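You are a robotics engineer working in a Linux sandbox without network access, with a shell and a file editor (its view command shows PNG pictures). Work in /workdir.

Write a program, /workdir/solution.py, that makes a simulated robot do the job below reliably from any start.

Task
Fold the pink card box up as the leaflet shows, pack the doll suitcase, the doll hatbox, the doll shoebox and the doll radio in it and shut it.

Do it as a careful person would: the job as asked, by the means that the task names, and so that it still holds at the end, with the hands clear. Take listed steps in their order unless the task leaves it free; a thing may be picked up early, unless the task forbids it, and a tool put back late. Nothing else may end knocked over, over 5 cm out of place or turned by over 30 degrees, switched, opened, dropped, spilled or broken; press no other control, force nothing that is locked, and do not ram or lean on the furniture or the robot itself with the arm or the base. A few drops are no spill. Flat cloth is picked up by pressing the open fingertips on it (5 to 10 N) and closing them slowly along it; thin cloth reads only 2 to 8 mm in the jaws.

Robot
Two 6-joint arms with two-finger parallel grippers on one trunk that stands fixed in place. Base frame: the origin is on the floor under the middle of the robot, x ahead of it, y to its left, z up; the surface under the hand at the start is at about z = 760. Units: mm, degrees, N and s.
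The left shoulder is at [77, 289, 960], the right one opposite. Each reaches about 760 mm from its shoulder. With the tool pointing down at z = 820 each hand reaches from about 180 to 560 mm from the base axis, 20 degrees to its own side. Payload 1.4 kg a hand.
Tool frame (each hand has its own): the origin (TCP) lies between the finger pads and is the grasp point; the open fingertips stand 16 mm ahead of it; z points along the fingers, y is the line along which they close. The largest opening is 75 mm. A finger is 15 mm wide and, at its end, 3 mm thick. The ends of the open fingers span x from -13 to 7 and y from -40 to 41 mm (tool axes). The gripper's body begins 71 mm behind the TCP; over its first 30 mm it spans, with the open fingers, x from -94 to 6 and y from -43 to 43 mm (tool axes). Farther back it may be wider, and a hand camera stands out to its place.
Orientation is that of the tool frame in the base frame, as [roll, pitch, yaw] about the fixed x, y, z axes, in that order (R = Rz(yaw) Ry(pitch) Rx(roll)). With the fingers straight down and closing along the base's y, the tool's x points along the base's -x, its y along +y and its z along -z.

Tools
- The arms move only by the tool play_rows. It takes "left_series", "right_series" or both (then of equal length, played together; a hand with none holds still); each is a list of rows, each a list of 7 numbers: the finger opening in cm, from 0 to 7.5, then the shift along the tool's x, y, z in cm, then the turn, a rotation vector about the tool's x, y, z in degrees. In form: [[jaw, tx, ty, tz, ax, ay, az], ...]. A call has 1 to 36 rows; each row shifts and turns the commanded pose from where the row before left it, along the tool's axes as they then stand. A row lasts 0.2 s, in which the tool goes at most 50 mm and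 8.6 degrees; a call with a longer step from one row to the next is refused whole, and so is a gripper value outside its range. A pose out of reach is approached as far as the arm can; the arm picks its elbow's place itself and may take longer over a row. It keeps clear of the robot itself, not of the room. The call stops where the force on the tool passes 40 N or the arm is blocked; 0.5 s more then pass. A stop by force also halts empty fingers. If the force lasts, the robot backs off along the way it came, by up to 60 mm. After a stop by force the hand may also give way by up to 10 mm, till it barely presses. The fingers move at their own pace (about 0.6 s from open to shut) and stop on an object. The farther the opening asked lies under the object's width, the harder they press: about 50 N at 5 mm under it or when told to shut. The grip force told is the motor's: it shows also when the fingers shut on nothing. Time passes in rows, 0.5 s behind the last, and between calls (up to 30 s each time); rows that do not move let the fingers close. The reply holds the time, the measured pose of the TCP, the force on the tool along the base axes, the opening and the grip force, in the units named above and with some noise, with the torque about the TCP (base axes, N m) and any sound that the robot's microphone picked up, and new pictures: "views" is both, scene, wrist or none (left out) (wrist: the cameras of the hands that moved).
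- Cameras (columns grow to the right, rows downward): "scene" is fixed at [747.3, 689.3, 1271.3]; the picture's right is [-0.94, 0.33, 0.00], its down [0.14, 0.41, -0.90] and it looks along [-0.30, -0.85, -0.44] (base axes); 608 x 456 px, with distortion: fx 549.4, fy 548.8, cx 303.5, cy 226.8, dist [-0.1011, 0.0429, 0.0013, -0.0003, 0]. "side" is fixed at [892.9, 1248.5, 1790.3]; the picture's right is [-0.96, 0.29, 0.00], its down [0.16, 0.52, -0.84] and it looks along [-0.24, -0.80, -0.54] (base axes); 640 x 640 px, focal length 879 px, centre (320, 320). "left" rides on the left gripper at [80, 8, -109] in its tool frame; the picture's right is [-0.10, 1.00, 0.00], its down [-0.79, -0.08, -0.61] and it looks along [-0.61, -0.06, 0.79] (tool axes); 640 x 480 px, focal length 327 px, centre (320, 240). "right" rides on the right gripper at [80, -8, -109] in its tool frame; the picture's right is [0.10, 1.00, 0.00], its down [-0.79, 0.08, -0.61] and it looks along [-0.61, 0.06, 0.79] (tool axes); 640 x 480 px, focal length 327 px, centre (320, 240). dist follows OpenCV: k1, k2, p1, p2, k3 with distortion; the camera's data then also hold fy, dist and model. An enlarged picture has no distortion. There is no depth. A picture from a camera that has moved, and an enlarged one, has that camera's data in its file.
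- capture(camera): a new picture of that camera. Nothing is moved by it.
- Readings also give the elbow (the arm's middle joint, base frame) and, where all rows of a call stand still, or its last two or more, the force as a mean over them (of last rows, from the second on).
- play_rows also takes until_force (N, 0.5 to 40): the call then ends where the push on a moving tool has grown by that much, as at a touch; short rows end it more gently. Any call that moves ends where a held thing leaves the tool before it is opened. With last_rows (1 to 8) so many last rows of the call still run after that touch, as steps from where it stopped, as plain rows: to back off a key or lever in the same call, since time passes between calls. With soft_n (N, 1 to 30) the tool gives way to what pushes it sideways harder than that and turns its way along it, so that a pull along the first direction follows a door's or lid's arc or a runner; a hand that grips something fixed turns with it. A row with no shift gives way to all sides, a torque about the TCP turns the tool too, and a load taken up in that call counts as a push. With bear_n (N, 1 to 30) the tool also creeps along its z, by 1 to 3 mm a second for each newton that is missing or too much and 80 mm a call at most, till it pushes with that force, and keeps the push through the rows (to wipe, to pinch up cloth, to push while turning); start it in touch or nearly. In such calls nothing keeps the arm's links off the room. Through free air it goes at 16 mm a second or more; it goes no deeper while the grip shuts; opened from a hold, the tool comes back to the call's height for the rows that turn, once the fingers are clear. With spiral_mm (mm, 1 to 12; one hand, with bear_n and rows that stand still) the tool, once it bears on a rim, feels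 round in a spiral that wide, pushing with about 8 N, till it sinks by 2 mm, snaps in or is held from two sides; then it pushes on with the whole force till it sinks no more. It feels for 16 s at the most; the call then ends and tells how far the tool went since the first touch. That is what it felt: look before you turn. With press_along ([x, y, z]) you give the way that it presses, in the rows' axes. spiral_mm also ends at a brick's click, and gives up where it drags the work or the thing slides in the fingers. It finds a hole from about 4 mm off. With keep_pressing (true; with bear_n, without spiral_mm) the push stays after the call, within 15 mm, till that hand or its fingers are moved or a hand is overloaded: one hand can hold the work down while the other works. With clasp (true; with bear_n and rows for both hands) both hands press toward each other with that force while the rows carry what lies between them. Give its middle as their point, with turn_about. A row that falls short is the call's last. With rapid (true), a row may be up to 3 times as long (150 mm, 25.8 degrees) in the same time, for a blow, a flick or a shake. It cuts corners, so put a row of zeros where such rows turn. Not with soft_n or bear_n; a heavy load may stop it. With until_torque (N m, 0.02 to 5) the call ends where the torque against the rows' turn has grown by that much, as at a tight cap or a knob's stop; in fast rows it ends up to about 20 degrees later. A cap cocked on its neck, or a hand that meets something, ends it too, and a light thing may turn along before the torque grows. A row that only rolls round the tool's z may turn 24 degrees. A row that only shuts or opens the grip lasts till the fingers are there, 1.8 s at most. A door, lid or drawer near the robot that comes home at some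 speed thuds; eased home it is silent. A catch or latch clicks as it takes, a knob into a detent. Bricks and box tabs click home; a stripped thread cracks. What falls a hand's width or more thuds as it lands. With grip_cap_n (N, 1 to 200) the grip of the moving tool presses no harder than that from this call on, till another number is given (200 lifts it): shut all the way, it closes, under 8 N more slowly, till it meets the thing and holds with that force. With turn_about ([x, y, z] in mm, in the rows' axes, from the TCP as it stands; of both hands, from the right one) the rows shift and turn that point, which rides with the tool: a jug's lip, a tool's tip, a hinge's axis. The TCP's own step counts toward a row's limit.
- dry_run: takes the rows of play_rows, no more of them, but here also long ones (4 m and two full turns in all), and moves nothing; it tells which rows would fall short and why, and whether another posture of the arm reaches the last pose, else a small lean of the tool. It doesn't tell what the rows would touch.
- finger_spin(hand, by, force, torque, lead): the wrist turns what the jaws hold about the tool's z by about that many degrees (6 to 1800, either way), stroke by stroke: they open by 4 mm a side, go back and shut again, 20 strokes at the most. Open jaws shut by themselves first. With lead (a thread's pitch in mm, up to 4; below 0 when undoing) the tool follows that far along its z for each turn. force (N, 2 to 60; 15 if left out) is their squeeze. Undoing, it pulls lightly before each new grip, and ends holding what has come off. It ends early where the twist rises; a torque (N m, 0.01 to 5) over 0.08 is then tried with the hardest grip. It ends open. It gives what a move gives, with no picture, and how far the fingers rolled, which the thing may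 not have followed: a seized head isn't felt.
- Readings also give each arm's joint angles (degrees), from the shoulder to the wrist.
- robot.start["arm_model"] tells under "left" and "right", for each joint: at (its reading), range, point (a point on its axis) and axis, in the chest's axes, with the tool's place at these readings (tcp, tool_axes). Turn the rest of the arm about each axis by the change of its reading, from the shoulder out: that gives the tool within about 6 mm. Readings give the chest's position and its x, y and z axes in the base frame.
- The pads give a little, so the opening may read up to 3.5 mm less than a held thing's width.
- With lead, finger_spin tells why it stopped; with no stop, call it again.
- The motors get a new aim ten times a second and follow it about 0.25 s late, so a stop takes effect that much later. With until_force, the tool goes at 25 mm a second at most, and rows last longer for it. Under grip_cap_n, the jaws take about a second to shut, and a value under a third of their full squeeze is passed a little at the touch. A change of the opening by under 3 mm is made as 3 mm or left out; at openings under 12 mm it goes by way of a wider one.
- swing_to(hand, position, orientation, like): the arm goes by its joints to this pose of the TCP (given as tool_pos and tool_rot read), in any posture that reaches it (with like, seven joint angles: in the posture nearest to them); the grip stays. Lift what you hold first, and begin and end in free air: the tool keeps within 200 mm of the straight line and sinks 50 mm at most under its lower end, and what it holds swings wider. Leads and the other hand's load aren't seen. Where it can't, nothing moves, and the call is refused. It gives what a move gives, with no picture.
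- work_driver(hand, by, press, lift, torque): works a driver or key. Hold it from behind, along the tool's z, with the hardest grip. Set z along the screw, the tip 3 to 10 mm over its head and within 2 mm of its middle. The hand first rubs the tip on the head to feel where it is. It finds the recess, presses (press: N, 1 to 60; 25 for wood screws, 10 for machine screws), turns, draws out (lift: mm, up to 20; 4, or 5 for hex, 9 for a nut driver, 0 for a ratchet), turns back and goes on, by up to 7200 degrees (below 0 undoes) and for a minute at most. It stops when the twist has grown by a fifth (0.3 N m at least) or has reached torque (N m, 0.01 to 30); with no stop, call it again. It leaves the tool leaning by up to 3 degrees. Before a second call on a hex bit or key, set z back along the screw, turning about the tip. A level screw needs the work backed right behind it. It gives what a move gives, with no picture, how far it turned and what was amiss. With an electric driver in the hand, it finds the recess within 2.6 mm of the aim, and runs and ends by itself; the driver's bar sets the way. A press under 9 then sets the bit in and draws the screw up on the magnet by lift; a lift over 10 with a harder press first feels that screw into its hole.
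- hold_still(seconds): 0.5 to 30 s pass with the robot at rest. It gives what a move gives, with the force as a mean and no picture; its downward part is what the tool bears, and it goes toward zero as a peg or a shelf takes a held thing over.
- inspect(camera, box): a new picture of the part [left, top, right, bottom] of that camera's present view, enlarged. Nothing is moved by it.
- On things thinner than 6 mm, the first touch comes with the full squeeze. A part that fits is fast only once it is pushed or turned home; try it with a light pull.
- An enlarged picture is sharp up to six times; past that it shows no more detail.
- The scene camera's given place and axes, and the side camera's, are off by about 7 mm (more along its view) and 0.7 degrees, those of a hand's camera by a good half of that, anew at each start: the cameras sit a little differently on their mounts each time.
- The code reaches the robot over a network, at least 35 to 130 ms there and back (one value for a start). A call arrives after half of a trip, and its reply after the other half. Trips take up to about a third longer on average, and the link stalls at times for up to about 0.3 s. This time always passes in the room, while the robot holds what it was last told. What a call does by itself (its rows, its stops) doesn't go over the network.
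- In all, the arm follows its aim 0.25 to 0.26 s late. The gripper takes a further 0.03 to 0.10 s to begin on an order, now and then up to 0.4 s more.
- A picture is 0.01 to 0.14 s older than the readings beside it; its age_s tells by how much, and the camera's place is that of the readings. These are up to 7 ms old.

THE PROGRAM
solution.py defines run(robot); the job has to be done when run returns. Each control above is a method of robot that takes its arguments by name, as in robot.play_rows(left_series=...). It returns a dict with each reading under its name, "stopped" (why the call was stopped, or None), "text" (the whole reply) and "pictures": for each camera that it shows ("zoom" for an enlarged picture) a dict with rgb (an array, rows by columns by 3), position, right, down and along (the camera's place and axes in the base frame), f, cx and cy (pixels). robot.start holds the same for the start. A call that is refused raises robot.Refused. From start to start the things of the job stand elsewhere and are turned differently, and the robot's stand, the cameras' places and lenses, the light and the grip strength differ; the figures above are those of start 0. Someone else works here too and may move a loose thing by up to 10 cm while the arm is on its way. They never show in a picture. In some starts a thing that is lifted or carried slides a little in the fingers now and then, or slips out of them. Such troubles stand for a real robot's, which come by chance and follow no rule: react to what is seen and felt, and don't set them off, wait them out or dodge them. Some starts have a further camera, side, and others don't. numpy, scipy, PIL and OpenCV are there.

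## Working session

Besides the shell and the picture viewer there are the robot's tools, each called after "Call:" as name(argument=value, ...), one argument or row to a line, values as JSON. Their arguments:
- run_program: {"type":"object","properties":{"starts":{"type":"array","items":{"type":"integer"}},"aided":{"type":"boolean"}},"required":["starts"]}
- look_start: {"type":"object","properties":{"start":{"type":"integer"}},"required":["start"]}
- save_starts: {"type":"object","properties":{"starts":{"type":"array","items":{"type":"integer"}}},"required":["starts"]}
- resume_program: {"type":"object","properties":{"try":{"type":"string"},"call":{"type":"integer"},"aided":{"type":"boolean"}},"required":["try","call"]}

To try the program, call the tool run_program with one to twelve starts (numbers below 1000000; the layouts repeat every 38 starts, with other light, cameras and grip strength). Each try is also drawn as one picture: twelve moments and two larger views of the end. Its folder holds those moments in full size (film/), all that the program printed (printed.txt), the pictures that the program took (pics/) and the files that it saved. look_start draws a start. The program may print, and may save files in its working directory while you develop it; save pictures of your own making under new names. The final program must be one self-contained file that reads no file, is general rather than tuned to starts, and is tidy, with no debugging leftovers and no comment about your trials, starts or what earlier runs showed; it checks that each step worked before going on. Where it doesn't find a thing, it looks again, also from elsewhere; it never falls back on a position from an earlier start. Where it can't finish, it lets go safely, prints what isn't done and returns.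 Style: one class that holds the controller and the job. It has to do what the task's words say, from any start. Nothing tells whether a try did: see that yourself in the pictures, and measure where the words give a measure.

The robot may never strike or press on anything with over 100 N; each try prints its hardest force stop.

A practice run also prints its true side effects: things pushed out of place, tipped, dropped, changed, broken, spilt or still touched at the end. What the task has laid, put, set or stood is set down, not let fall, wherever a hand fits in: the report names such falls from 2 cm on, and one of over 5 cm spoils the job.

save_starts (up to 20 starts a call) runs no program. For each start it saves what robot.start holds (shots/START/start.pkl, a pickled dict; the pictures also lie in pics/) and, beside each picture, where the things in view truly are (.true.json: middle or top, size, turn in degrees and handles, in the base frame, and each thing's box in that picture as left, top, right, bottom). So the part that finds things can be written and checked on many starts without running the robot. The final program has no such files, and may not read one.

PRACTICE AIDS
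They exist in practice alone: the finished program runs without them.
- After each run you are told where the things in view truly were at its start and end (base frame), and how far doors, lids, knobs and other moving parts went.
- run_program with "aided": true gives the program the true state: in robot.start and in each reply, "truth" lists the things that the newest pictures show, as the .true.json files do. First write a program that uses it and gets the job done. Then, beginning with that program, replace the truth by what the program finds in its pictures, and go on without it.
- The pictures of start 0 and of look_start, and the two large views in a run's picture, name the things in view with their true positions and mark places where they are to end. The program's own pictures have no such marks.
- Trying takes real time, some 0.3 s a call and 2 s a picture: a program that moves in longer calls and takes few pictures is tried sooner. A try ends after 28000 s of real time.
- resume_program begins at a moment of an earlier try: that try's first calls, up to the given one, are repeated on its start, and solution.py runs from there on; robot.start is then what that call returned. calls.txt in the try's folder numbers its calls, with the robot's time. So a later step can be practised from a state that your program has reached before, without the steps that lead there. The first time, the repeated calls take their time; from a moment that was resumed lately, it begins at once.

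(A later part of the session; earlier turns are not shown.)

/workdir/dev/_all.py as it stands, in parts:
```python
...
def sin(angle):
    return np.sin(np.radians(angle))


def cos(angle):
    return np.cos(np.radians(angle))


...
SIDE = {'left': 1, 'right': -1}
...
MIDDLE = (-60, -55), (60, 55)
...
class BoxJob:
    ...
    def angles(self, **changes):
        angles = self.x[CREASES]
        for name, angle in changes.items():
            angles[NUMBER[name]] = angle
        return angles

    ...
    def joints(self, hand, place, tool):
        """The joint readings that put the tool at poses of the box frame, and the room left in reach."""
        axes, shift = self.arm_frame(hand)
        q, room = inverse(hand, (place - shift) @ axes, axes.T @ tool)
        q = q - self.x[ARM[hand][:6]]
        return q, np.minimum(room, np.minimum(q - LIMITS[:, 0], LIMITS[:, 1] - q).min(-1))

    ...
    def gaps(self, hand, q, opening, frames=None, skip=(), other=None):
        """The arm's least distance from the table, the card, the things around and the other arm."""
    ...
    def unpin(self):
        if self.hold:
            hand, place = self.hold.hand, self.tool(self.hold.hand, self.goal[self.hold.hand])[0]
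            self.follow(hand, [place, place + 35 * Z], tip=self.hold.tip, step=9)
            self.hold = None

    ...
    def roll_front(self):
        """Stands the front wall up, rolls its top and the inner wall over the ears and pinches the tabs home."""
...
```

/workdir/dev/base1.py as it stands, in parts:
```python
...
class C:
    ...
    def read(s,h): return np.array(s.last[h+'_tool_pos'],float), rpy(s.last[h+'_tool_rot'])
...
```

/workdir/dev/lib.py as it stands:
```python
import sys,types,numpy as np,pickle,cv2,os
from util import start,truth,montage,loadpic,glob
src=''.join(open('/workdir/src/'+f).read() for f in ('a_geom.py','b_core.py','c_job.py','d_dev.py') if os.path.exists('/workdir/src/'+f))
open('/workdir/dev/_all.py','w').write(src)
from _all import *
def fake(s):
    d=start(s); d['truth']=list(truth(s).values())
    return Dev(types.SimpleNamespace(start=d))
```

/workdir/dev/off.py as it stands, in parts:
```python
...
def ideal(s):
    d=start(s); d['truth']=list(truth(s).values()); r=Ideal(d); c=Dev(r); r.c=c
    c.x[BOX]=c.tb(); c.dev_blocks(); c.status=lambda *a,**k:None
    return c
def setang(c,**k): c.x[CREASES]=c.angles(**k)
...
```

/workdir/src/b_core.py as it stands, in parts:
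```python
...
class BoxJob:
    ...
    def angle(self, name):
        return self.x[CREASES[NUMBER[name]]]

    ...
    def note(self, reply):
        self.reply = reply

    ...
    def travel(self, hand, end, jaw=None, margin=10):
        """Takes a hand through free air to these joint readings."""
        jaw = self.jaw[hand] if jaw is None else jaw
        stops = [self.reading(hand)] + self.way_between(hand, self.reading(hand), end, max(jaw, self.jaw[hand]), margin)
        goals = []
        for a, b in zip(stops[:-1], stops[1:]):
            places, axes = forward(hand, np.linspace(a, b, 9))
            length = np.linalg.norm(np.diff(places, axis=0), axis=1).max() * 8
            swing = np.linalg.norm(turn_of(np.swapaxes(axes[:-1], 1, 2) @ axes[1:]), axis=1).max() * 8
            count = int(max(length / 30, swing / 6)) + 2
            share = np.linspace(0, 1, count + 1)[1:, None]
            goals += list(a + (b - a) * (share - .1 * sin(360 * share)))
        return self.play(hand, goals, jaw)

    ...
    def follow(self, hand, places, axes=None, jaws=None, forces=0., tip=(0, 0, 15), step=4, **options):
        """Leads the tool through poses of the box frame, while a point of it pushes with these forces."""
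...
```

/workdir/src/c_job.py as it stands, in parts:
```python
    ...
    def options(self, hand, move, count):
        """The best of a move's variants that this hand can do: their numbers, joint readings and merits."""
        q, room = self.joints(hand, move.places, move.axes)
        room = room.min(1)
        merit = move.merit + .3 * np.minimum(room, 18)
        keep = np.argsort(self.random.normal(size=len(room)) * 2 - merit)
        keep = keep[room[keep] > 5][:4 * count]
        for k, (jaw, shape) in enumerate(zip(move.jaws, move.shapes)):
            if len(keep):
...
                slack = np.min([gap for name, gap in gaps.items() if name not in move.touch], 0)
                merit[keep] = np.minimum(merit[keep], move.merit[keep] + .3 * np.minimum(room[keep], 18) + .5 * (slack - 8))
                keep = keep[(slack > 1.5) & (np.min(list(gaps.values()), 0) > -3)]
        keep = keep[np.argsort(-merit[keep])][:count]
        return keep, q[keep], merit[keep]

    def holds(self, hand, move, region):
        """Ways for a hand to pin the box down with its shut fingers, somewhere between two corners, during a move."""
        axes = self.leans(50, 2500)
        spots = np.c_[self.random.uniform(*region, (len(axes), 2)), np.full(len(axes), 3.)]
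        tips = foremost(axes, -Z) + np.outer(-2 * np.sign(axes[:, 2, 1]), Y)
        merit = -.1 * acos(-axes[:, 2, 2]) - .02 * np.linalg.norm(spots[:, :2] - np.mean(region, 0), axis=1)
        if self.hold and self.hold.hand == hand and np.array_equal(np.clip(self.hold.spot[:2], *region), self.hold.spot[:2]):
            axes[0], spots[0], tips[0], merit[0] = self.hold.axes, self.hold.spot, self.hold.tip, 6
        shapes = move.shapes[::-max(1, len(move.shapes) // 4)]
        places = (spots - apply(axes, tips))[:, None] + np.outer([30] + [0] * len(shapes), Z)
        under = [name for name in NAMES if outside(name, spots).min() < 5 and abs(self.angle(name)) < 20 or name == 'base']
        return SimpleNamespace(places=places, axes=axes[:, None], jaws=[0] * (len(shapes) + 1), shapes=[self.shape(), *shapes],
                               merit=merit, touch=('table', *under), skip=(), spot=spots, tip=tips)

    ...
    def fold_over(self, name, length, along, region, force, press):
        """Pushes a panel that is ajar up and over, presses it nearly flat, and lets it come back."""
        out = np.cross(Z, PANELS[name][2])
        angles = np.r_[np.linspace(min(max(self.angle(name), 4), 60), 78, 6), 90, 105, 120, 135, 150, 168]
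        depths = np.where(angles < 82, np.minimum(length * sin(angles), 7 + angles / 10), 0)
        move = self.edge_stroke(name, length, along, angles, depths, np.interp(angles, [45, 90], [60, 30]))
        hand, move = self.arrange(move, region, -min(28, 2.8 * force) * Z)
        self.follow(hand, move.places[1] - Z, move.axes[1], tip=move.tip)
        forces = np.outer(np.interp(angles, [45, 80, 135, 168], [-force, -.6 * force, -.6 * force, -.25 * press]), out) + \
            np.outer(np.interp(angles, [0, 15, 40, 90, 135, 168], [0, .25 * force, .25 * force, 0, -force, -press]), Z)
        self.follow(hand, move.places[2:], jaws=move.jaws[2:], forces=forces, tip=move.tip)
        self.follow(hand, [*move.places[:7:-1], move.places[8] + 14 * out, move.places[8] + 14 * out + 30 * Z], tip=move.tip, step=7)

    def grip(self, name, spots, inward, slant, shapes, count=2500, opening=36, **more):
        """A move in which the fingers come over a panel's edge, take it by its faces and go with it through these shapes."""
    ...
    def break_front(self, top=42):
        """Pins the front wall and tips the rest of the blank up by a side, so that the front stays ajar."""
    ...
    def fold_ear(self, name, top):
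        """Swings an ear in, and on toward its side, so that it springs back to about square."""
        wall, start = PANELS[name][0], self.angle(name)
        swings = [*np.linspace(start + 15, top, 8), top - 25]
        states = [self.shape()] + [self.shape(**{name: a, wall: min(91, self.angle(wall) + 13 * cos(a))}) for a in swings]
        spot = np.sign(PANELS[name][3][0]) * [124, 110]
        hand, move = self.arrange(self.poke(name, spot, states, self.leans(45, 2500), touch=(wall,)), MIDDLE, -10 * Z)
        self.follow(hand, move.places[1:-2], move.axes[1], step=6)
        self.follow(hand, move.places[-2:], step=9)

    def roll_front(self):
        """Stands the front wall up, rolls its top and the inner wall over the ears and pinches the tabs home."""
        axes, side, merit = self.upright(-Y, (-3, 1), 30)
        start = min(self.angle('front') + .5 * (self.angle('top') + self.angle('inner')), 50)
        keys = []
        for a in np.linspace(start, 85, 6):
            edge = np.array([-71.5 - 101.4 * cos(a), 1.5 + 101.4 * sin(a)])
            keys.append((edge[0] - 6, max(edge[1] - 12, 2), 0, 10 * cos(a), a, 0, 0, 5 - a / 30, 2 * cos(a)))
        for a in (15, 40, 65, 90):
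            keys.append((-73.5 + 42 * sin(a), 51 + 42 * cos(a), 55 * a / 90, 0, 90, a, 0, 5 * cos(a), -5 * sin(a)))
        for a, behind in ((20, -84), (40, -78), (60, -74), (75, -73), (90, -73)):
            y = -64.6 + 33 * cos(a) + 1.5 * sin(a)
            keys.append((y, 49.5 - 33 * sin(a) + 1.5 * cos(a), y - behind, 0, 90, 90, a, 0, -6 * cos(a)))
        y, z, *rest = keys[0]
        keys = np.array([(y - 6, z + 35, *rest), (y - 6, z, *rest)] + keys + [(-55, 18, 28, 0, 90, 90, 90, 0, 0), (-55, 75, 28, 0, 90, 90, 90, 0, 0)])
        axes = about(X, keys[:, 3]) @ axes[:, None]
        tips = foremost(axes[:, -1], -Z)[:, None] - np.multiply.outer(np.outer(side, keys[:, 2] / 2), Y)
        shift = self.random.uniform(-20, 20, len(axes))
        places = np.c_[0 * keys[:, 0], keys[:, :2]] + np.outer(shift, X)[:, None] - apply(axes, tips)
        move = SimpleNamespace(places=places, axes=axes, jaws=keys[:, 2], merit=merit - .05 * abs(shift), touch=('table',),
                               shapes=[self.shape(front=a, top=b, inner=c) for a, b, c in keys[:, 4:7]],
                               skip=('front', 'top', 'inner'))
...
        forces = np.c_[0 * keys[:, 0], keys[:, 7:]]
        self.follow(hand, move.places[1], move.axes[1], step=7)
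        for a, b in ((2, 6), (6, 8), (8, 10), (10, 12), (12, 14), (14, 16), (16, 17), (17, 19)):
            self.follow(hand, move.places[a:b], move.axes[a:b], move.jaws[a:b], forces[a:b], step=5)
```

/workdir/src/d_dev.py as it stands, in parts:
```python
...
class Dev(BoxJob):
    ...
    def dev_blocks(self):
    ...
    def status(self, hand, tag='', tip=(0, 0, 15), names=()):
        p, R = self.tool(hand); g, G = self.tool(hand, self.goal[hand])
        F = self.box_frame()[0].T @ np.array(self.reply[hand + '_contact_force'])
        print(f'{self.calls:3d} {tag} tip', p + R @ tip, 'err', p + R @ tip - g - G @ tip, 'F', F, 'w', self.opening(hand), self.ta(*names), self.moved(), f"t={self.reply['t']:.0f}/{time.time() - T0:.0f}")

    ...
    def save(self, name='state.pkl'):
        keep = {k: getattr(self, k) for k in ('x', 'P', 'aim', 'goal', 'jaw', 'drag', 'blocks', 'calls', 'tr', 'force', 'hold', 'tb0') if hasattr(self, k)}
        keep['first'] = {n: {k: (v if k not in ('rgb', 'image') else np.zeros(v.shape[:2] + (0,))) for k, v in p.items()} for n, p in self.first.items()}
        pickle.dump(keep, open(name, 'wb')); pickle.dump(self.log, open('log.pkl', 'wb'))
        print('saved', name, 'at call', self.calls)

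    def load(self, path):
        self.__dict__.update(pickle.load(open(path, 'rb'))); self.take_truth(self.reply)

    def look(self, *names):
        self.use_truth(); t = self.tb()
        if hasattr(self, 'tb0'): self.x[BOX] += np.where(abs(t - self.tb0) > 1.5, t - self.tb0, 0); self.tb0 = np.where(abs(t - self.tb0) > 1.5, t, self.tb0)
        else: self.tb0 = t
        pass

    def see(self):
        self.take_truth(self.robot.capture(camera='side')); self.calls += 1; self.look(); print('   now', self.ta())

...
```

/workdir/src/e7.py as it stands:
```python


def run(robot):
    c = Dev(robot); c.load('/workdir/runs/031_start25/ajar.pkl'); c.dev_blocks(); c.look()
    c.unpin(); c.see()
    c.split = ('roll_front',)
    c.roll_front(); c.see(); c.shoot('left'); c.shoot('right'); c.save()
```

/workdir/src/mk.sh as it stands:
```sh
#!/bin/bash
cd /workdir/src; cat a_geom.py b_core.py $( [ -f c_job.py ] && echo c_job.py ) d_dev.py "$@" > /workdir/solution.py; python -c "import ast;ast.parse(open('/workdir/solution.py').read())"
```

Call:
resume_program(
  try="031_start25",
  call=143,
  aided=true,
)

```text
start 25: the program crashed; ended at 451 s after 2 calls; force stops 0; side effects: none; picture: runs/032_start25/film.png
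truly, at the start (base frame, mm): pink card box middle [397.0, -119.0, 761.0], turned -125.0 degrees; doll suitcase middle [655.0, 205.0, 773.0], turned 163.0 degrees; pink card box inside top [399.0, -120.0, 763.0], turned -125.0 degrees; doll hatbox middle [569.0, 235.0, 773.0], turned 159.0 degrees; doll shoebox middle [624.0, 125.0, 773.0], turned 152.0 degrees; doll radio middle [539.0, 158.0, 772.0], turned 165.0 degrees; pink card box inner wall middle [275.0, -32.0, 761.0], turned to 0.0 degrees (shut 90.0, open 0.0); pink card box wall top middle [297.0, -48.0, 761.0], turned to -0.0 degrees (shut 90.0, open 0.0); pink card box front wall middle [319.0, -64.0, 761.0], turned to -0.0 degrees (shut 90.0, open 0.0); pink card box right front ear middle [248.0, -161.0, 761.0], turned to -0.0 degrees (shut 90.0, open 0.0); pink card box right side middle [328.0, -217.0, 761.0], turned to 0.0 degrees (shut 90.0, open 0.0); pink card box left front ear middle [387.0, 36.0, 761.0], turned to -0.0 degrees (shut 90.0, open 0.0); pink card box left side middle [467.0, -20.0, 761.0], turned to 0.0 degrees (shut 90.0, open 0.0); pink card box back wall middle [476.0, -174.0, 761.0], turned to -0.0 degrees (shut 90.0, open 0.0); pink card box right back ear middle [406.0, -272.0, 761.0], turned to 0.0 degrees (shut 90.0, open 0.0); small white tray middle [597.0, 180.0, 765.0], turned 159.0 degrees
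truly, at the end (base frame, mm): pink card box middle [398.0, -118.0, 762.0], turned -125.0 degrees; doll suitcase middle [655.0, 205.0, 773.0], turned 163.0 degrees; pink card box inside top [399.0, -119.0, 764.0], turned -125.0 degrees; doll hatbox middle [569.0, 235.0, 773.0], turned 159.0 degrees; doll shoebox middle [624.0, 125.0, 773.0], turned 152.0 degrees; doll radio middle [539.0, 158.0, 772.0], turned 165.0 degrees; pink card box left side middle [454.0, -38.0, 786.0], turned to 87.1 degrees (shut 90.0, open 0.0); pink card box front wall middle [320.0, -64.0, 764.0], turned to 7.7 degrees (shut 90.0, open 0.0); pink card box wall top middle [297.0, -48.0, 768.0], turned to 0.1 degrees (shut 90.0, open 0.0); pink card box right front ear middle [296.0, -137.0, 792.0], turned to 81.3 degrees (shut 90.0, open 0.0); pink card box inner wall middle [275.0, -33.0, 771.0], turned to 0.0 degrees (shut 90.0, open 0.0); pink card box left back ear middle [501.0, -103.0, 788.0], turned to 73.8 degrees (shut 90.0, open 0.0); pink card box left front ear middle [377.0, -19.0, 787.0], turned to 78.9 degrees (shut 90.0, open 0.0); pink card box right side middle [339.0, -202.0, 786.0], turned to 76.2 degrees (shut 90.0, open 0.0); pink card box back wall middle [476.0, -173.0, 763.0], turned to 0.6 degrees (shut 90.0, open 0.0); twist tie middle [616.0, -32.0, 764.0], turned -135.0 degrees
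truly, parts that move: pink card box inner wall turns from 90 (shut) to 0 (open) degrees: 0 at the start, 0 to 0 on the way, 0 at the end; pink card box wall top turns from 90 (shut) to 0 (open) degrees: -0 at the start, -0 to 0.1 on the way, 0.1 at the end; pink card box front wall turns from 90 (shut) to 0 (open) degrees: -0 at the start, -0 to 41.4 on the way, 7.7 at the end; pink card box right front ear turns from 90 (shut) to 0 (open) degrees: -0 at the start, -38.1 to 160 on the way, 81.3 at the end; pink card box right side turns from 90 (shut) to 0 (open) degrees: 0 at the start, 0 to 89.3 on the way, 76.2 at the end; pink card box left front ear turns from 90 (shut) to 0 (open) degrees: -0 at the start, -43.2 to 153.9 on the way, 78.9 at the end; pink card box left side turns from 90 (shut) to 0 (open) degrees: 0 at the start, 0 to 152 on the way, 87.1 at the end; pink card box back wall turns from 90 (shut) to 0 (open) degrees: -0 at the start, -0.8 to 1.4 on the way, 0.6 at the end
   now front=8 sideR=76 sideL=87 earR=81 earL=79 rearR=80? rearL=74
Traceback (most recent call last):
  File "solution.py", line 1117, in run
    c.roll_front(); c.see(); c.shoot('left'); c.shoot('right'); c.save()
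    ~~~~~~~~~~~~^^
  File "solution.py", line 979, in roll_front
    hand, move = self.arrange(move, ((-70, 5), (70, 60)), -20 * Z)
                 ~~~~~~~~~~~~^^^^^^^^^^^^^^^^^^^^^^^^^^^^^^^^^^^^^
  File "solution.py", line 1108, in arrange
    t = time.time(); r = super().arrange(move, *a, **k); h, m = r
                         ~~~~~~~~~~~~~~~^^^^^^^^^^^^^^^
  File "solution.py", line 803, in arrange
    raise Trouble('no pose of the arms reaches the place')
<run_path>.Trouble: no pose of the arms reaches the place
```

```bash
cd /workdir; cd dev; cat >> off.py <<'EOF'
def why(c):
    """print why variants fail"""
    def options(hand, move, count):
        r=BoxJob.options(c,hand,move,count)
        q,room=c.joints(hand,move.places,move.axes); ok=np.nonzero(room.min(1)>5)[0][:60]
        print('  opt',hand,len(r[0]),'reach',(room.min(1)>5).sum(),'/',len(room), 'best',r[2][:1])
        if len(r[0])==0 and len(ok):
            for k,(jaw,shape) in enumerate(zip(move.jaws,move.shapes)):
                g=c.gaps(hand,q[ok,k],jaw,shape,skip=('arm',*move.skip))
                bad={n:(round(float(v.max()),1),round(float((v>(-3 if n in move.touch else 1.5)).mean()),2)) for n,v in g.items() if (v>(-3 if n in move.touch else 1.5)).mean()<.5}
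                if bad: print('     key',k,bad)
        elif len(ok)==0: print('     room per key',room.max(0).round(0))
        return r
    c.options=options
def loaded(s,path,**ang):
    c=ideal(s); c.load(path); c.dev_blocks(); r=c.robot; r.q=dict(c.goal); r.aim=dict(c.aim); r.w=dict(c.jaw)
    c.reply=dict(c.reply)
    for h in SIDE: c.reply[h+'_joint angles']=np.insert(c.goal[h],2,0); c.reply[h+'_grip_width']=c.jaw[h]
    setang(c,**ang); return c
EOF
cat > t32.py <<'EOF'
from off import *
c=loaded(25,'/workdir/runs/031_start25/ajar.pkl',front=8); why(c); print(c.angles())
c.unpin(); c.roll_front()
EOF
python t32.py 2>&1 | tail -20
```

```text
[ 0.   8.   0.1  0.   0.6 -0.   0.  76.2 81.3 80.   0.  87.1 78.9 73.8  0. ]
  opt left 1 reach 907 / 1500 best [-1.1]
  opt right 60 reach 1108 / 2500 best [4.6]
  opt right 7 reach 603 / 1500 best [2.1]
  opt left 3 reach 474 / 2500 best [-0.8]
   arranged left q [ 51.9  23.3 127.4  12.3  63.8 -71. ] lean 28 at [ -16.  -186.5   20.3] hold (array([23.5, 42.5,  3. ]), 29) 1s
```

```bash
cd /workdir/dev; sed -i 's/if len(r\[0\])==0 and len(ok):/if len(r[0])<12 and len(ok):/' off.py; python t32.py 2>&1 | tail -40
```

```text
[ 0.   8.   0.1  0.   0.6 -0.   0.  76.2 81.3 80.   0.  87.1 78.9 73.8  0. ]
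  opt left 1 reach 907 / 1500 best [-1.1]
     key 1 {'beam': (37.5, 0.45)}
     key 2 {'beam': (40.4, 0.48)}
  opt right 60 reach 1108 / 2500 best [4.6]
  opt right 7 reach 603 / 1500 best [2.1]
     key 1 {'beam': (15.4, 0.22)}
     key 2 {'beam': (16.1, 0.22)}
  opt left 3 reach 474 / 2500 best [-0.8]
     key 3 {'inner': (16.5, 0.05)}
   arranged left q [ 51.9  23.3 127.4  12.3  63.8 -71. ] lean 28 at [ -16.  -186.5   20.3] hold (array([23.5, 42.5,  3. ]), 29) 3s
```

```bash
cd /workdir/src; python - <<'EOF'
c=open('c_job.py').read()
i=c.index("        keep = np.argsort(self.random.normal"); j=c.index("    def holds(")
c=c[:i]+'''        order = np.argsort(self.random.normal(size=len(room)) * 2 - merit)
        order, found = order[room[order] > 5], np.zeros(0, int)
        for first in range(0, min(len(order), 600), 3 * count):
            keep = order[first:first + 3 * count]
            for k, (jaw, shape) in enumerate(zip(move.jaws, move.shapes)):
                if len(keep):
                    gaps = self.gaps(hand, q[keep, k], jaw, shape, skip=('arm', *move.skip))
                    slack = np.min([gap for name, gap in gaps.items() if name not in move.touch], 0)
                    merit[keep] = np.minimum(merit[keep], move.merit[keep] + .3 * np.minimum(room[keep], 18) + .5 * (slack - 8))
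                    keep = keep[(slack > 1.5) & (np.min(list(gaps.values()), 0) > -3)]
            found = np.r_[found, keep]
            if len(found) >= count:
                break
        found = found[np.argsort(-merit[found])][:count]
        return found, q[found], merit[found]

'''+c[j:]
c=c.replace("shift = self.random.uniform(-20, 20, len(axes))","shift = self.random.uniform(-45, 45, len(axes))")
open('c_job.py','w').write(c)
EOF
cd ../dev; python t32.py 2>&1 | tail; cd ../src; ./mk.sh e7.py
```

```text
[ 0.   8.   0.1  0.   0.6 -0.   0.  76.2 81.3 80.   0.  87.1 78.9 73.8  0. ]
  opt left 21 reach 888 / 1500 best [0.5]
  opt right 60 reach 1108 / 2500 best [4.6]
  opt right 17 reach 603 / 1500 best [2.2]
  opt left 7 reach 474 / 2500 best [-0.8]
     key 3 {'inner': (16.5, 0.05)}
   arranged left q [ 50.5  23.6 127.5  12.1  60.7 -72.1] lean 31 at [ -15.4 -186.3   20.2] hold (array([28.4, 11.6,  3. ]), 21) 5s
```

Call:
resume_program(
  try="031_start25",
  call=143,
  aided=true,
)

```text
start 25: the program ran to its end; ended at 506 s after 28 calls; force stops 0; side effects: gift is still touched; gift inner is still touched; picture: runs/033_start25/film.png
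truly, at the start (base frame, mm): pink card box middle [397.0, -119.0, 761.0], turned -125.0 degrees; doll suitcase middle [655.0, 205.0, 773.0], turned 163.0 degrees; pink card box inside top [399.0, -120.0, 763.0], turned -125.0 degrees; doll hatbox middle [569.0, 235.0, 773.0], turned 159.0 degrees; doll shoebox middle [624.0, 125.0, 773.0], turned 152.0 degrees; doll radio middle [539.0, 158.0, 772.0], turned 165.0 degrees; pink card box inner wall middle [275.0, -32.0, 761.0], turned to 0.0 degrees (shut 90.0, open 0.0); pink card box wall top middle [297.0, -48.0, 761.0], turned to -0.0 degrees (shut 90.0, open 0.0); pink card box front wall middle [319.0, -64.0, 761.0], turned to -0.0 degrees (shut 90.0, open 0.0); pink card box right front ear middle [248.0, -161.0, 761.0], turned to -0.0 degrees (shut 90.0, open 0.0); pink card box right side middle [328.0, -217.0, 761.0], turned to 0.0 degrees (shut 90.0, open 0.0); pink card box left front ear middle [387.0, 36.0, 761.0], turned to -0.0 degrees (shut 90.0, open 0.0); pink card box left side middle [467.0, -20.0, 761.0], turned to 0.0 degrees (shut 90.0, open 0.0); pink card box back wall middle [476.0, -174.0, 761.0], turned to -0.0 degrees (shut 90.0, open 0.0); pink card box right back ear middle [406.0, -272.0, 761.0], turned to 0.0 degrees (shut 90.0, open 0.0); small white tray middle [597.0, 180.0, 765.0], turned 159.0 degrees
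truly, at the end (base frame, mm): pink card box middle [398.0, -119.0, 761.0], turned -125.0 degrees; doll suitcase middle [655.0, 205.0, 773.0], turned 163.0 degrees; pink card box inside top [400.0, -120.0, 763.0], turned -125.0 degrees; doll hatbox middle [569.0, 235.0, 773.0], turned 159.0 degrees; doll shoebox middle [624.0, 125.0, 773.0], turned 152.0 degrees; doll radio middle [539.0, 158.0, 772.0], turned 165.0 degrees; pink card box inner wall middle [348.0, -83.0, 827.0], turned to 16.7 degrees (shut 90.0, open 0.0); pink card box wall top middle [331.0, -71.0, 811.0], turned to 53.1 degrees (shut 90.0, open 0.0); pink card box right back ear middle [417.0, -220.0, 788.0], turned to 80.0 degrees (shut 90.0, open 0.0); pink card box right side middle [342.0, -199.0, 786.0], turned to 84.9 degrees (shut 90.0, open 0.0); pink card box front wall middle [334.0, -74.0, 785.0], turned to 74.3 degrees (shut 90.0, open 0.0); pink card box back wall middle [477.0, -174.0, 762.0], turned to 1.4 degrees (shut 90.0, open 0.0); pink card box left front ear middle [381.0, -22.0, 788.0], turned to 87.3 degrees (shut 90.0, open 0.0); pink card box right front ear middle [301.0, -136.0, 788.0], turned to 87.3 degrees (shut 90.0, open 0.0); pink card box left back ear middle [502.0, -102.0, 788.0], turned to 73.7 degrees (shut 90.0, open 0.0); pink card box left side middle [455.0, -38.0, 786.0], turned to 84.9 degrees (shut 90.0, open 0.0)
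truly, parts that move: pink card box inner wall turns from 90 (shut) to 0 (open) degrees: 0 at the start, -0.6 to 28.7 on the way, 16.7 at the end; pink card box wall top turns from 90 (shut) to 0 (open) degrees: -0 at the start, -0.7 to 68.2 on the way, 53.1 at the end; pink card box front wall turns from 90 (shut) to 0 (open) degrees: -0 at the start, -0 to 94.5 on the way, 74.3 at the end; pink card box right front ear turns from 90 (shut) to 0 (open) degrees: -0 at the start, -0 to 116.4 on the way, 87.3 at the end; pink card box right side turns from 90 (shut) to 0 (open) degrees: 0 at the start, 0 to 84.9 on the way, 84.9 at the end; pink card box left front ear turns from 90 (shut) to 0 (open) degrees: -0 at the start, -0 to 122 on the way, 87.3 at the end; pink card box left side turns from 90 (shut) to 0 (open) degrees: 0 at the start, 0 to 87.1 on the way, 84.9 at the end; pink card box back wall turns from 90 (shut) to 0 (open) degrees: -0 at the start, -0 to 1.4 on the way, 1.4 at the end
6 sideL=87 earR=81 earL=79 rearR=80? rearL=74
   arranged left q [ 50.5  23.7 127.5  11.9  60.7 -72.1] lean 31 at [ -15.4 -186.4   19.7] hold (array([28.4, 11.6,  3. ]), 21) 32s
151 l roll_front tip [  -9.  -183.5    5.4] err [-1.   1.  -1.4] F [-0.8 -0.3  0.5] w 0.0 back=1 box [ 398. -118. -125.] t=480/40
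152   key 0 tip [  -8.5 -171.8    8.4] err [-0.5  6.7  1.6] F [-1.3 -9.1  1. ] w 0.0   t=481/41
153   key 1 tip [  -9.  -165.6   34.9] err [-1.   5.6  1.8] F [-0.8 -3.5 -0.7] w 0.0 front=20 top=2 inner=2  t=483/44
154   key 2 tip [  -8.4 -151.    59.4] err [-0.4  6.1  3. ] F [-0.2 -5.4  1.8] w 0.0 front=33 top=7 inner=6 sideL=86  t=485/48
155   key 3 tip [  -9.3 -126.3   81.3] err [-1.3 10.9  6.1] F [-1.5 -4.1  0.1] w 0.0 front=50 top=9 inner=8 sideL=83 earL=82  t=487/51
156   key 0 tip [  -9.5 -102.    92.3] err [-1.5 11.   4.2] F [-0.4 -4.1  0.9] w 0.0 front=66 sideL=82 earL=85  t=489/54
157   key 1 tip [-10.5 -76.8  96.8] err [-2.5  9.5  2.6] F [-0.  -5.9  0.2] w 0.0 front=81 earR=87 earL=88  t=490/57
158   key 0 tip [-10.7 -56.   93.5] err [-2.7 11.1 -1.8] F [ 0.4 -7.7 -0.3] w 8.8 front=93 top=13 inner=11 earR=102 earL=112  t=492/60
159   key 1 tip [-11.5 -50.4  88. ] err [-3.5  8.2  0.8] F [ 1.  -6.1  2.3] w 23.8 front=94 top=26 inner=13 sideL=80 earR=108 earL=122  t=493/62
160   key 0 tip [-11.1 -45.2  71.7] err [-3.1 10.  -1.3] F [0.3 0.9 4.4] w 40.0 top=50 sideL=78 earR=112 earL=118  t=494/64
161   key 1 tip [ -9.8 -49.7  63.3] err [-1.8  9.2  7.8] F [0.1 1.2 8.7] w 54.4 top=56 inner=20 sideR=80 sideL=80 earR=116 earL=116  t=496/66
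162   key 0 tip [-10.4 -48.9  59.1] err [-2.4  9.5 15.1] F [-0.9 -1.1 10.3] w 51.5 inner=23  t=497/68
163   key 1 tip [ -8.7 -43.2  55.2] err [-0.7 14.9 21.5] F [-1.1 -2.1 11.5] w 39.1 front=93 inner=29 sideR=82 sideL=82  t=498/70
164   key 0 tip [ -8.1 -43.6  54.4] err [-0.1 16.7 28.7] F [-1.8  0.5 14.2] w 28.3 top=61 inner=24 sideR=84 sideL=84 earR=114 earL=115  t=499/72
165   key 1 tip [ -7.4 -45.9  54.9] err [ 0.6 17.8 32.9] F [-1.3  0.1 11.3] w 19.1 top=64 inner=22  t=500/74
166 l roll_front tip [ -7.2 -48.7  55.4] err [ 0.8 19.2 35.1] F [-2.3  0.3 10.6] w 10.6 front=92 top=66 inner=21 sideR=84 sideL=84  t=502/76
167   key 0 tip [ -7.6 -43.9  56.5] err [ 0.4 25.  34.5] F [-2.2  0.8  8.6] w 28.3 front=89 top=68 inner=20 earR=100 earL=100  t=503/78
168   key 1 tip [ -8.5 -66.3  80.8] err [-0.5  2.5  1.7] F [-0.6 -0.4  0. ] w 28.3 front=74 top=53 inner=17 earR=87 earL=87  t=506/83
   now 
saved state.pkl at call 171
```

```bash
cd /workdir/src; python - <<'EOF'
c=open('c_job.py').read()
c=c.replace("90, 105, 120, 135, 150, 168]","90, 105, 120, 135, 150, 176]").replace("[45, 80, 135, 168]","[45, 80, 135, 176]").replace("[0, 15, 40, 90, 135, 168]","[0, 15, 40, 90, 135, 176]")
c=c.replace('''        self.follow(hand, move.places[2:], jaws=move.jaws[2:], forces=forces, tip=move.tip)
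''','''        self.follow(hand, move.places[2:], jaws=move.jaws[2:], forces=forces, tip=move.tip)
        self.note(self.robot.hold_still(seconds=2))
        self.status(hand, 'pressed', move.tip * [1, .5, 1])
''')
c=c.replace("[*np.linspace(start + 15, top, 8), top - 25]","[*np.linspace(start + 15, top, 9), top - 45]")
c=c.replace("wall: min(91, self.angle(wall) + 13 * cos(a))})","wall: min(91, self.angle(wall) + 13 * cos(a)) - max(a - 150, 0) / 2})")
i=c.index("        keys = []\n"); j=c.index("        y, z, *rest = keys[0]")
c=c[:i]+'''        keys = []
        for a in np.linspace(start, 85, 6):
            edge = np.array([-71.5 - 101.4 * cos(a), 1.5 + 101.4 * sin(a)])
            keys.append((edge[0] - 6, max(edge[1] - 14, 2), 0, 10 * cos(a), a, 0, 0, 6 - a / 45, 2 * cos(a)))
        for a in (15, 40, 65, 90):
            keys.append((-73.5 + 40 * sin(a), 51 + 40 * cos(a), 46 * a / 90, 0, 90, a, 0, 1 + 6 * cos(a), -6.5 * sin(a)))
        for a, behind in ((20, -76), (40, -74), (60, -73), (75, -73), (90, -70)):
            y = -64.6 + 33 * cos(a) + 1.5 * sin(a)
            keys.append((y, 49.5 - 33 * sin(a) + 1.5 * cos(a), y - behind, 0, 90, 90, a, 4, -2 - 8 * cos(a)))
'''+c[j:]
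c=c.replace('''        for a, b in ((2, 6), (6, 8), (8, 10), (10, 12), (12, 14), (14, 16), (16, 17), (17, 19)):
''','''        for a, b in ((2, 17), (17, 19)):
''')
open('c_job.py','w').write(c)
b=open('b_core.py').read()
b=b.replace("count = int(max(length / 30, swing / 6)) + 2","count = int(max(length / 34, swing / 6)) + 2")
open('b_core.py','w').write(b)
EOF
cat > e7.py <<'EOF'


def run(robot):
    c = Dev(robot); c.load('/workdir/runs/024_start25/sides.pkl'); c.dev_blocks(); c.look()
    for name in ('sideL', 'sideR'):
        c.fold_over(name, 48.1, (-40, 40), MIDDLE, 8, 32); c.see()
    c.save('sides.pkl')
    for name in ('earR', 'rearR', 'earL', 'rearL'):
        c.fold_ear(name, 176); c.see()
    c.save('ears.pkl')
    c.break_front(); c.unpin(); c.see(); c.save('ajar.pkl')
    c.split = ('roll_front',)
    c.roll_front(); c.see(); c.save()
EOF
./mk.sh e7.py; cd ../dev; cat > t32.py <<'EOF'
from off import *
c=loaded(25,'/workdir/runs/024_start25/sides.pkl'); c.robot.hold_still=lambda **k:c.reply
for n in 'LR':
  c.fold_over('side'+n, 48.1, (-40, 40), MIDDLE, 8, 26); setang(c,**{'side'+n:100,'ear'+n:-40,'rear'+n:-40})
for name in ('earR','rearR', 'earL','rearL'):
    c.fold_ear(name, 176); setang(c,**{name:92,'side'+name[-1]:91})
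c.break_front(); setang(c,front=8); c.roll_front()
EOF
python t32.py
```

```text
   arranged left q [37.2 55.8 68.  37.2 80.3  5.3] lean 20 at [-102.1   -7.9   20.1] hold (array([39.8, -3.1,  3. ]), 21) 2s
   arranged right q [ 10.5  25.3 125.3  26.7  82.8  45.2] lean 7 at [101.8  -8.2  18.7] hold (array([-21. , -28.2,   3. ]), 40) 2s
   arranged right q [ 25.4   0.8 146.3  26.1  92.4  71.5] lean 10 at [130.7 -92.3  50.5] hold (array([-9.7, -9.2,  3. ]), 27) 2s
   arranged right q [ -5.6  33.9 103.8  45.7  81.7  36.5] lean 7 at [138.6  90.2  45. ] hold (array([-9.7, -9.2,  3. ]), 27) 2s
   arranged left q [ 32.7  25.1 121.    0.7  70.  -29.2] lean 37 at [-133.2  -98.5   48.1] hold (array([58.6,  0.1,  3. ]), 6) 2s
   arranged right q [ 22.9  57.9  60.1  42.6  69.9 -46.1] lean 28 at [-132.7   87.7   43.8] hold (array([-12.8, -46.6,   3. ]), 31) 2s
   arranged left q [40.6 65.4 45.1 51.3 89.8  5.7] lean 18 at [-95.9  23.9  36. ] hold (array([ -1.3, -85.3,   3. ]), 27) 5s
   arranged left q [ 51.2  24.2 126.4  13.5  62.6 -71.6] lean 29 at [ -16.7 -186.1   18.6] hold (array([-8.3, 54.8,  3. ]), 49) 4s
```

Call:
resume_program(
  try="024_start25",
  call=70,
  aided=true,
)

```text
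start 25: the program crashed; ended at 384 s after 52 calls; force stops 1, the hardest at 45 N; side effects: gift front is still touched; gift left side is still touched; picture: runs/034_start25/film.png
truly, at the start (base frame, mm): pink card box middle [397.0, -119.0, 761.0], turned -125.0 degrees; doll suitcase middle [655.0, 205.0, 773.0], turned 163.0 degrees; pink card box inside top [399.0, -120.0, 763.0], turned -125.0 degrees; doll hatbox middle [569.0, 235.0, 773.0], turned 159.0 degrees; doll shoebox middle [624.0, 125.0, 773.0], turned 152.0 degrees; doll radio middle [539.0, 158.0, 772.0], turned 165.0 degrees; pink card box inner wall middle [275.0, -32.0, 761.0], turned to 0.0 degrees (shut 90.0, open 0.0); pink card box wall top middle [297.0, -48.0, 761.0], turned to -0.0 degrees (shut 90.0, open 0.0); pink card box front wall middle [319.0, -64.0, 761.0], turned to -0.0 degrees (shut 90.0, open 0.0); pink card box right front ear middle [248.0, -161.0, 761.0], turned to -0.0 degrees (shut 90.0, open 0.0); pink card box right side middle [328.0, -217.0, 761.0], turned to 0.0 degrees (shut 90.0, open 0.0); pink card box left front ear middle [387.0, 36.0, 761.0], turned to -0.0 degrees (shut 90.0, open 0.0); pink card box left side middle [467.0, -20.0, 761.0], turned to 0.0 degrees (shut 90.0, open 0.0); pink card box back wall middle [476.0, -174.0, 761.0], turned to -0.0 degrees (shut 90.0, open 0.0); pink card box right back ear middle [406.0, -272.0, 761.0], turned to 0.0 degrees (shut 90.0, open 0.0); small white tray middle [597.0, 180.0, 765.0], turned 159.0 degrees
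truly, at the end (base frame, mm): pink card box middle [371.0, -107.0, 781.0], turned -118.0 degrees; doll suitcase middle [655.0, 205.0, 773.0], turned 163.0 degrees; pink card box inside top [372.0, -108.0, 782.0], turned -118.0 degrees; doll hatbox middle [569.0, 235.0, 773.0], turned 159.0 degrees; doll shoebox middle [624.0, 125.0, 773.0], turned 152.0 degrees; doll radio middle [539.0, 158.0, 772.0], turned 165.0 degrees; pink card box front wall middle [287.0, -62.0, 766.0], turned to 2.4 degrees (shut 90.0, open 0.0); pink card box left side middle [412.0, -21.0, 806.0], turned to 93.1 degrees (shut 90.0, open 0.0); pink card box wall top middle [263.0, -50.0, 763.0], turned to 3.2 degrees (shut 90.0, open 0.0); pink card box inner wall middle [239.0, -37.0, 763.0], turned to 2.6 degrees (shut 90.0, open 0.0); pink card box left back ear middle [494.0, -67.0, 820.0], turned to 4.7 degrees (shut 90.0, open 0.0); pink card box right front ear middle [237.0, -146.0, 788.0], turned to -0.9 degrees (shut 90.0, open 0.0); pink card box left front ear middle [327.0, 24.0, 790.0], turned to -0.2 degrees (shut 90.0, open 0.0); pink card box right side middle [322.0, -190.0, 803.0], turned to 90.9 degrees (shut 90.0, open 0.0); pink card box back wall middle [454.0, -151.0, 795.0], turned to -1.0 degrees (shut 90.0, open 0.0); pink card box left lid wing middle [587.0, -97.0, 810.0], turned to 0.1 degrees (shut 90.0, open 0.0)
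truly, parts that move: pink card box inner wall turns from 90 (shut) to 0 (open) degrees: 0 at the start, 0 to 2.6 on the way, 2.6 at the end; pink card box wall top turns from 90 (shut) to 0 (open) degrees: -0 at the start, -0 to 3.2 on the way, 3.2 at the end; pink card box front wall turns from 90 (shut) to 0 (open) degrees: -0 at the start, -2.9 to 2.4 on the way, 2.4 at the end; pink card box right front ear turns from 90 (shut) to 0 (open) degrees: -0 at the start, -78.8 to 13.5 on the way, -0.9 at the end; pink card box right side turns from 90 (shut) to 0 (open) degrees: 0 at the start, 0 to 162.2 on the way, 90.9 at the end; pink card box left front ear turns from 90 (shut) to 0 (open) degrees: -0 at the start, -78.9 to 13.1 on the way, -0.2 at the end; pink card box left side turns from 90 (shut) to 0 (open) degrees: 0 at the start, 0 to 161.8 on the way, 93.1 at the end; pink card box back wall turns from 90 (shut) to 0 (open) degrees: -0 at the start, -2.5 to 0.8 on the way, -1 at the end
6.2  86.5  47.2] hold (array([-44.5,  27. ,   3. ]), 36) 7s
 96 r fold_ear tip [103.5  36.   29.4] err [ 3.1  8.3 -0.8] F [-0.9  1.2 -0.5] w 0.0 front=1 lid=2? rearR=5 box [ 399. -105. -129.] t=300/192
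 97 r fold_ear tip [67.2 48.9 75.8] err [ 4.4  1.7 -1.6] F [ 0.5 -0.4 -2. ] w 0.0 lid=0  t=302/197
   now 
   arranged left q [ 30.9  29.1 112.9   8.2  77.5 -13.8] lean 31 at [-139.   -92.9   44.9] hold (array([52.3, 27.6,  3. ]), 6) 25s
106 l fold_ear tip [-99.9 -32.5  30.6] err [-0.  -5.8 -0.2] F [ 0.2 -2.   0. ] w 0.0 front=-0 sideL=97 earL=0 box [ 403. -109. -131.] t=332/241
107 l fold_ear tip [-64.9 -47.9  75.3] err [-2.7 -0.8 -3. ] F [-0.4 -1.5 -1.5] w 0.0 sideL=93  t=335/246
   now 
   arranged left q [27.8 65.8 52.9 25.9 67.7 44.9] lean 40 at [-135.4   82.    43.3] hold (array([52.3, 27.6,  3. ]), 6) 11s
111 l fold_ear tip [-95.4  29.   31.7] err [-1.7  1.4 -1.5] F [-0.7  1.4 -0.5] w 0.0 rearL=5 box [ 367. -112. -118.] t=351/276
112 l fold_ear tip [-58.4  54.8  74.8] err [-3.1 -1.4 -3.6] F [-0.   1.3 -0.7] w 0.0   t=354/282
   now 
saved ears.pkl at call 113
   arranged left q [42.9 59.9 55.4 51.2 94.2 14.3] lean 15 at [-94.3  27.8  35.9] hold (array([  5.4, -88.8,   3. ]), 42) 28s
120 l take tip [-94.7  31.9  24.7] err [0.6 0.3 3.2] F [-0.5 -4.   0.3] w 36.0  box [ 371. -110. -119.] t=380/313
   !! 122 ['stops so far: 1, the hardest at 45 N', 'stopped in row 9 (right hand): the force on the tool passed its limit at 45 N (the readings are from after the stop); the commanded pose is now the measured one']
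122 l break_front tip [-102.6   27.5   51.6] err [-0.  0.  0.] F [-0.4 -1.  -0.7] w 2.2 front=2 top=3 inner=2 back=-1 sideR=91 box [ 371. -107. -118.] t=384/319
saved fail.pkl at call 122
Traceback (most recent call last):
  File "solution.py", line 1128, in run
    c.break_front(); c.unpin(); c.see(); c.save('ajar.pkl')
    ~~~~~~~~~~~~~^^
  File "solution.py", line 934, in break_front
    self.follow(hand, move.places[2:], move.axes[2:], forces=2.5 * lift, step=6)
    ~~~~~~~~~~~^^^^^^^^^^^^^^^^^^^^^^^^^^^^^^^^^^^^^^^^^^^^^^^^^^^^^^^^^^^^^^^^^
  File "solution.py", line 1111, in follow
    if not r: self.save('fail.pkl'); raise Trouble('stopped')
                                     ^^^^^^^^^^^^^^^^^^^^^^^^
<run_path>.Trouble: stopped
```

```bash
cd /workdir; head -24 runs/034_start25/printed.txt | cut -c1-220
```

```text
   arranged left q [37.2 55.8 68.  37.2 80.3  5.3] lean 20 at [-102.1   -7.9   20.1] hold (array([39.8, -3.1,  3. ]), 21) 9s
 72 l fold_over tip [-123.9   -7.7    0.1] err [0.7 1.5 1.1] F [-0.1  0.   1.4] w 50.6 sideR=69 sideL=72 earR=-1 rearR=-1 box [ 398. -118. -125.] t=215/47
 73 l fold_over tip [-68.3 -20.8  -2. ] err [  1.2 -11.6  -6.2] F [-7.6 -0.1 33.1] w 30.8 sideL=162 earL=-79 rearL=-79  t=222/60
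 74 pressed tip [-55.9 -20.8  -0.2] err [  1.2 -11.6  -6.1] F [-7.7  0.9 33.7] w 30.8   t=225/66
 75 l fold_over tip [-121.2  -10.2   63.8] err [ 0.7 -1.  -3.4] F [ 0.7  3.5 -0.1] w 30.2 sideL=93 earL=-43 rearL=-43  t=231/78
   now 
   arranged right q [  7.5  29.8 119.6  32.9  77.6  41.4] lean 11 at [102.   -4.7  19.3] hold (array([-44.5,  27. ,   3. ]), 36) 24s
 83 r fold_over tip [126.8  -1.6   1.2] err [2.2 0.1 2.2] F [-0.4 -0.1  5.1] w 50.6   t=251/106
 84 r fold_over tip [64.2  4.3  9.2] err [-5.3  6.   5. ] F [11.5  0.2 35.7] w 31.0 sideR=162 earR=-79 rearR=-79  t=258/120
 85 pressed tip [51.8  4.2 11.2] err [-5.3  6.   5.3] F [11.2 -0.2 36.9] w 31.0   t=261/125
 86 r fold_over tip [124.2  -2.2  66.7] err [ 2.3 -0.4 -0.6] F [-0.2 -0.1 -1.4] w 30.4 sideR=94 earR=-44 rearR=-44  t=267/135
   now 
saved sides.pkl at call 87
   arranged right q [ 23.9   0.8 147.5  24.8  92.1  70. ] lean 10 at [136.5 -89.1  46.8] hold (array([-44.5,  27. ,   3. ]), 36) 10s
 91 r fold_ear tip [100.1 -27.8  30.4] err [ 0.9 -1.3 -0.4] F [-2.   0.7 -0.3] w 0.0 inner=1 earR=4 box [ 400. -120. -124.] t=283/162
 92 r fold_ear tip [ 58.6 -51.6  76.7] err [ 2.9  2.5 -1.5] F [ 0.4 -0.2 -0.7] w 0.0 earR=-1  t=286/167
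   now 
   arranged right q [ -1.5  33.3 102.8  47.8  90.5  45.4] lean 3 at [136.2  86.5  47.2] hold (array([-44.5,  27. ,   3. ]), 36) 7s
 96 r fold_ear tip [103.5  36.   29.4] err [ 3.1  8.3 -0.8] F [-0.9  1.2 -0.5] w 0.0 front=1 lid=2? rearR=5 box [ 399. -105. -129.] t=300/192
 97 r fold_ear tip [67.2 48.9 75.8] err [ 4.4  1.7 -1.6] F [ 0.5 -0.4 -2. ] w 0.0 lid=0  t=302/197
   now 
   arranged left q [ 30.9  29.1 112.9   8.2  77.5 -13.8] lean 31 at [-139.   -92.9   44.9] hold (array([52.3, 27.6,  3. ]), 6) 25s
106 l fold_ear tip [-99.9 -32.5  30.6] err [-0.  -5.8 -0.2] F [ 0.2 -2.   0. ] w 0.0 front=-0 sideL=97 earL=0 box [ 403. -109. -131.] t=332/241
107 l fold_ear tip [-64.9 -47.9  75.3] err [-2.7 -0.8 -3. ] F [-0.4 -1.5 -1.5] w 0.0 sideL=93  t=335/246
```

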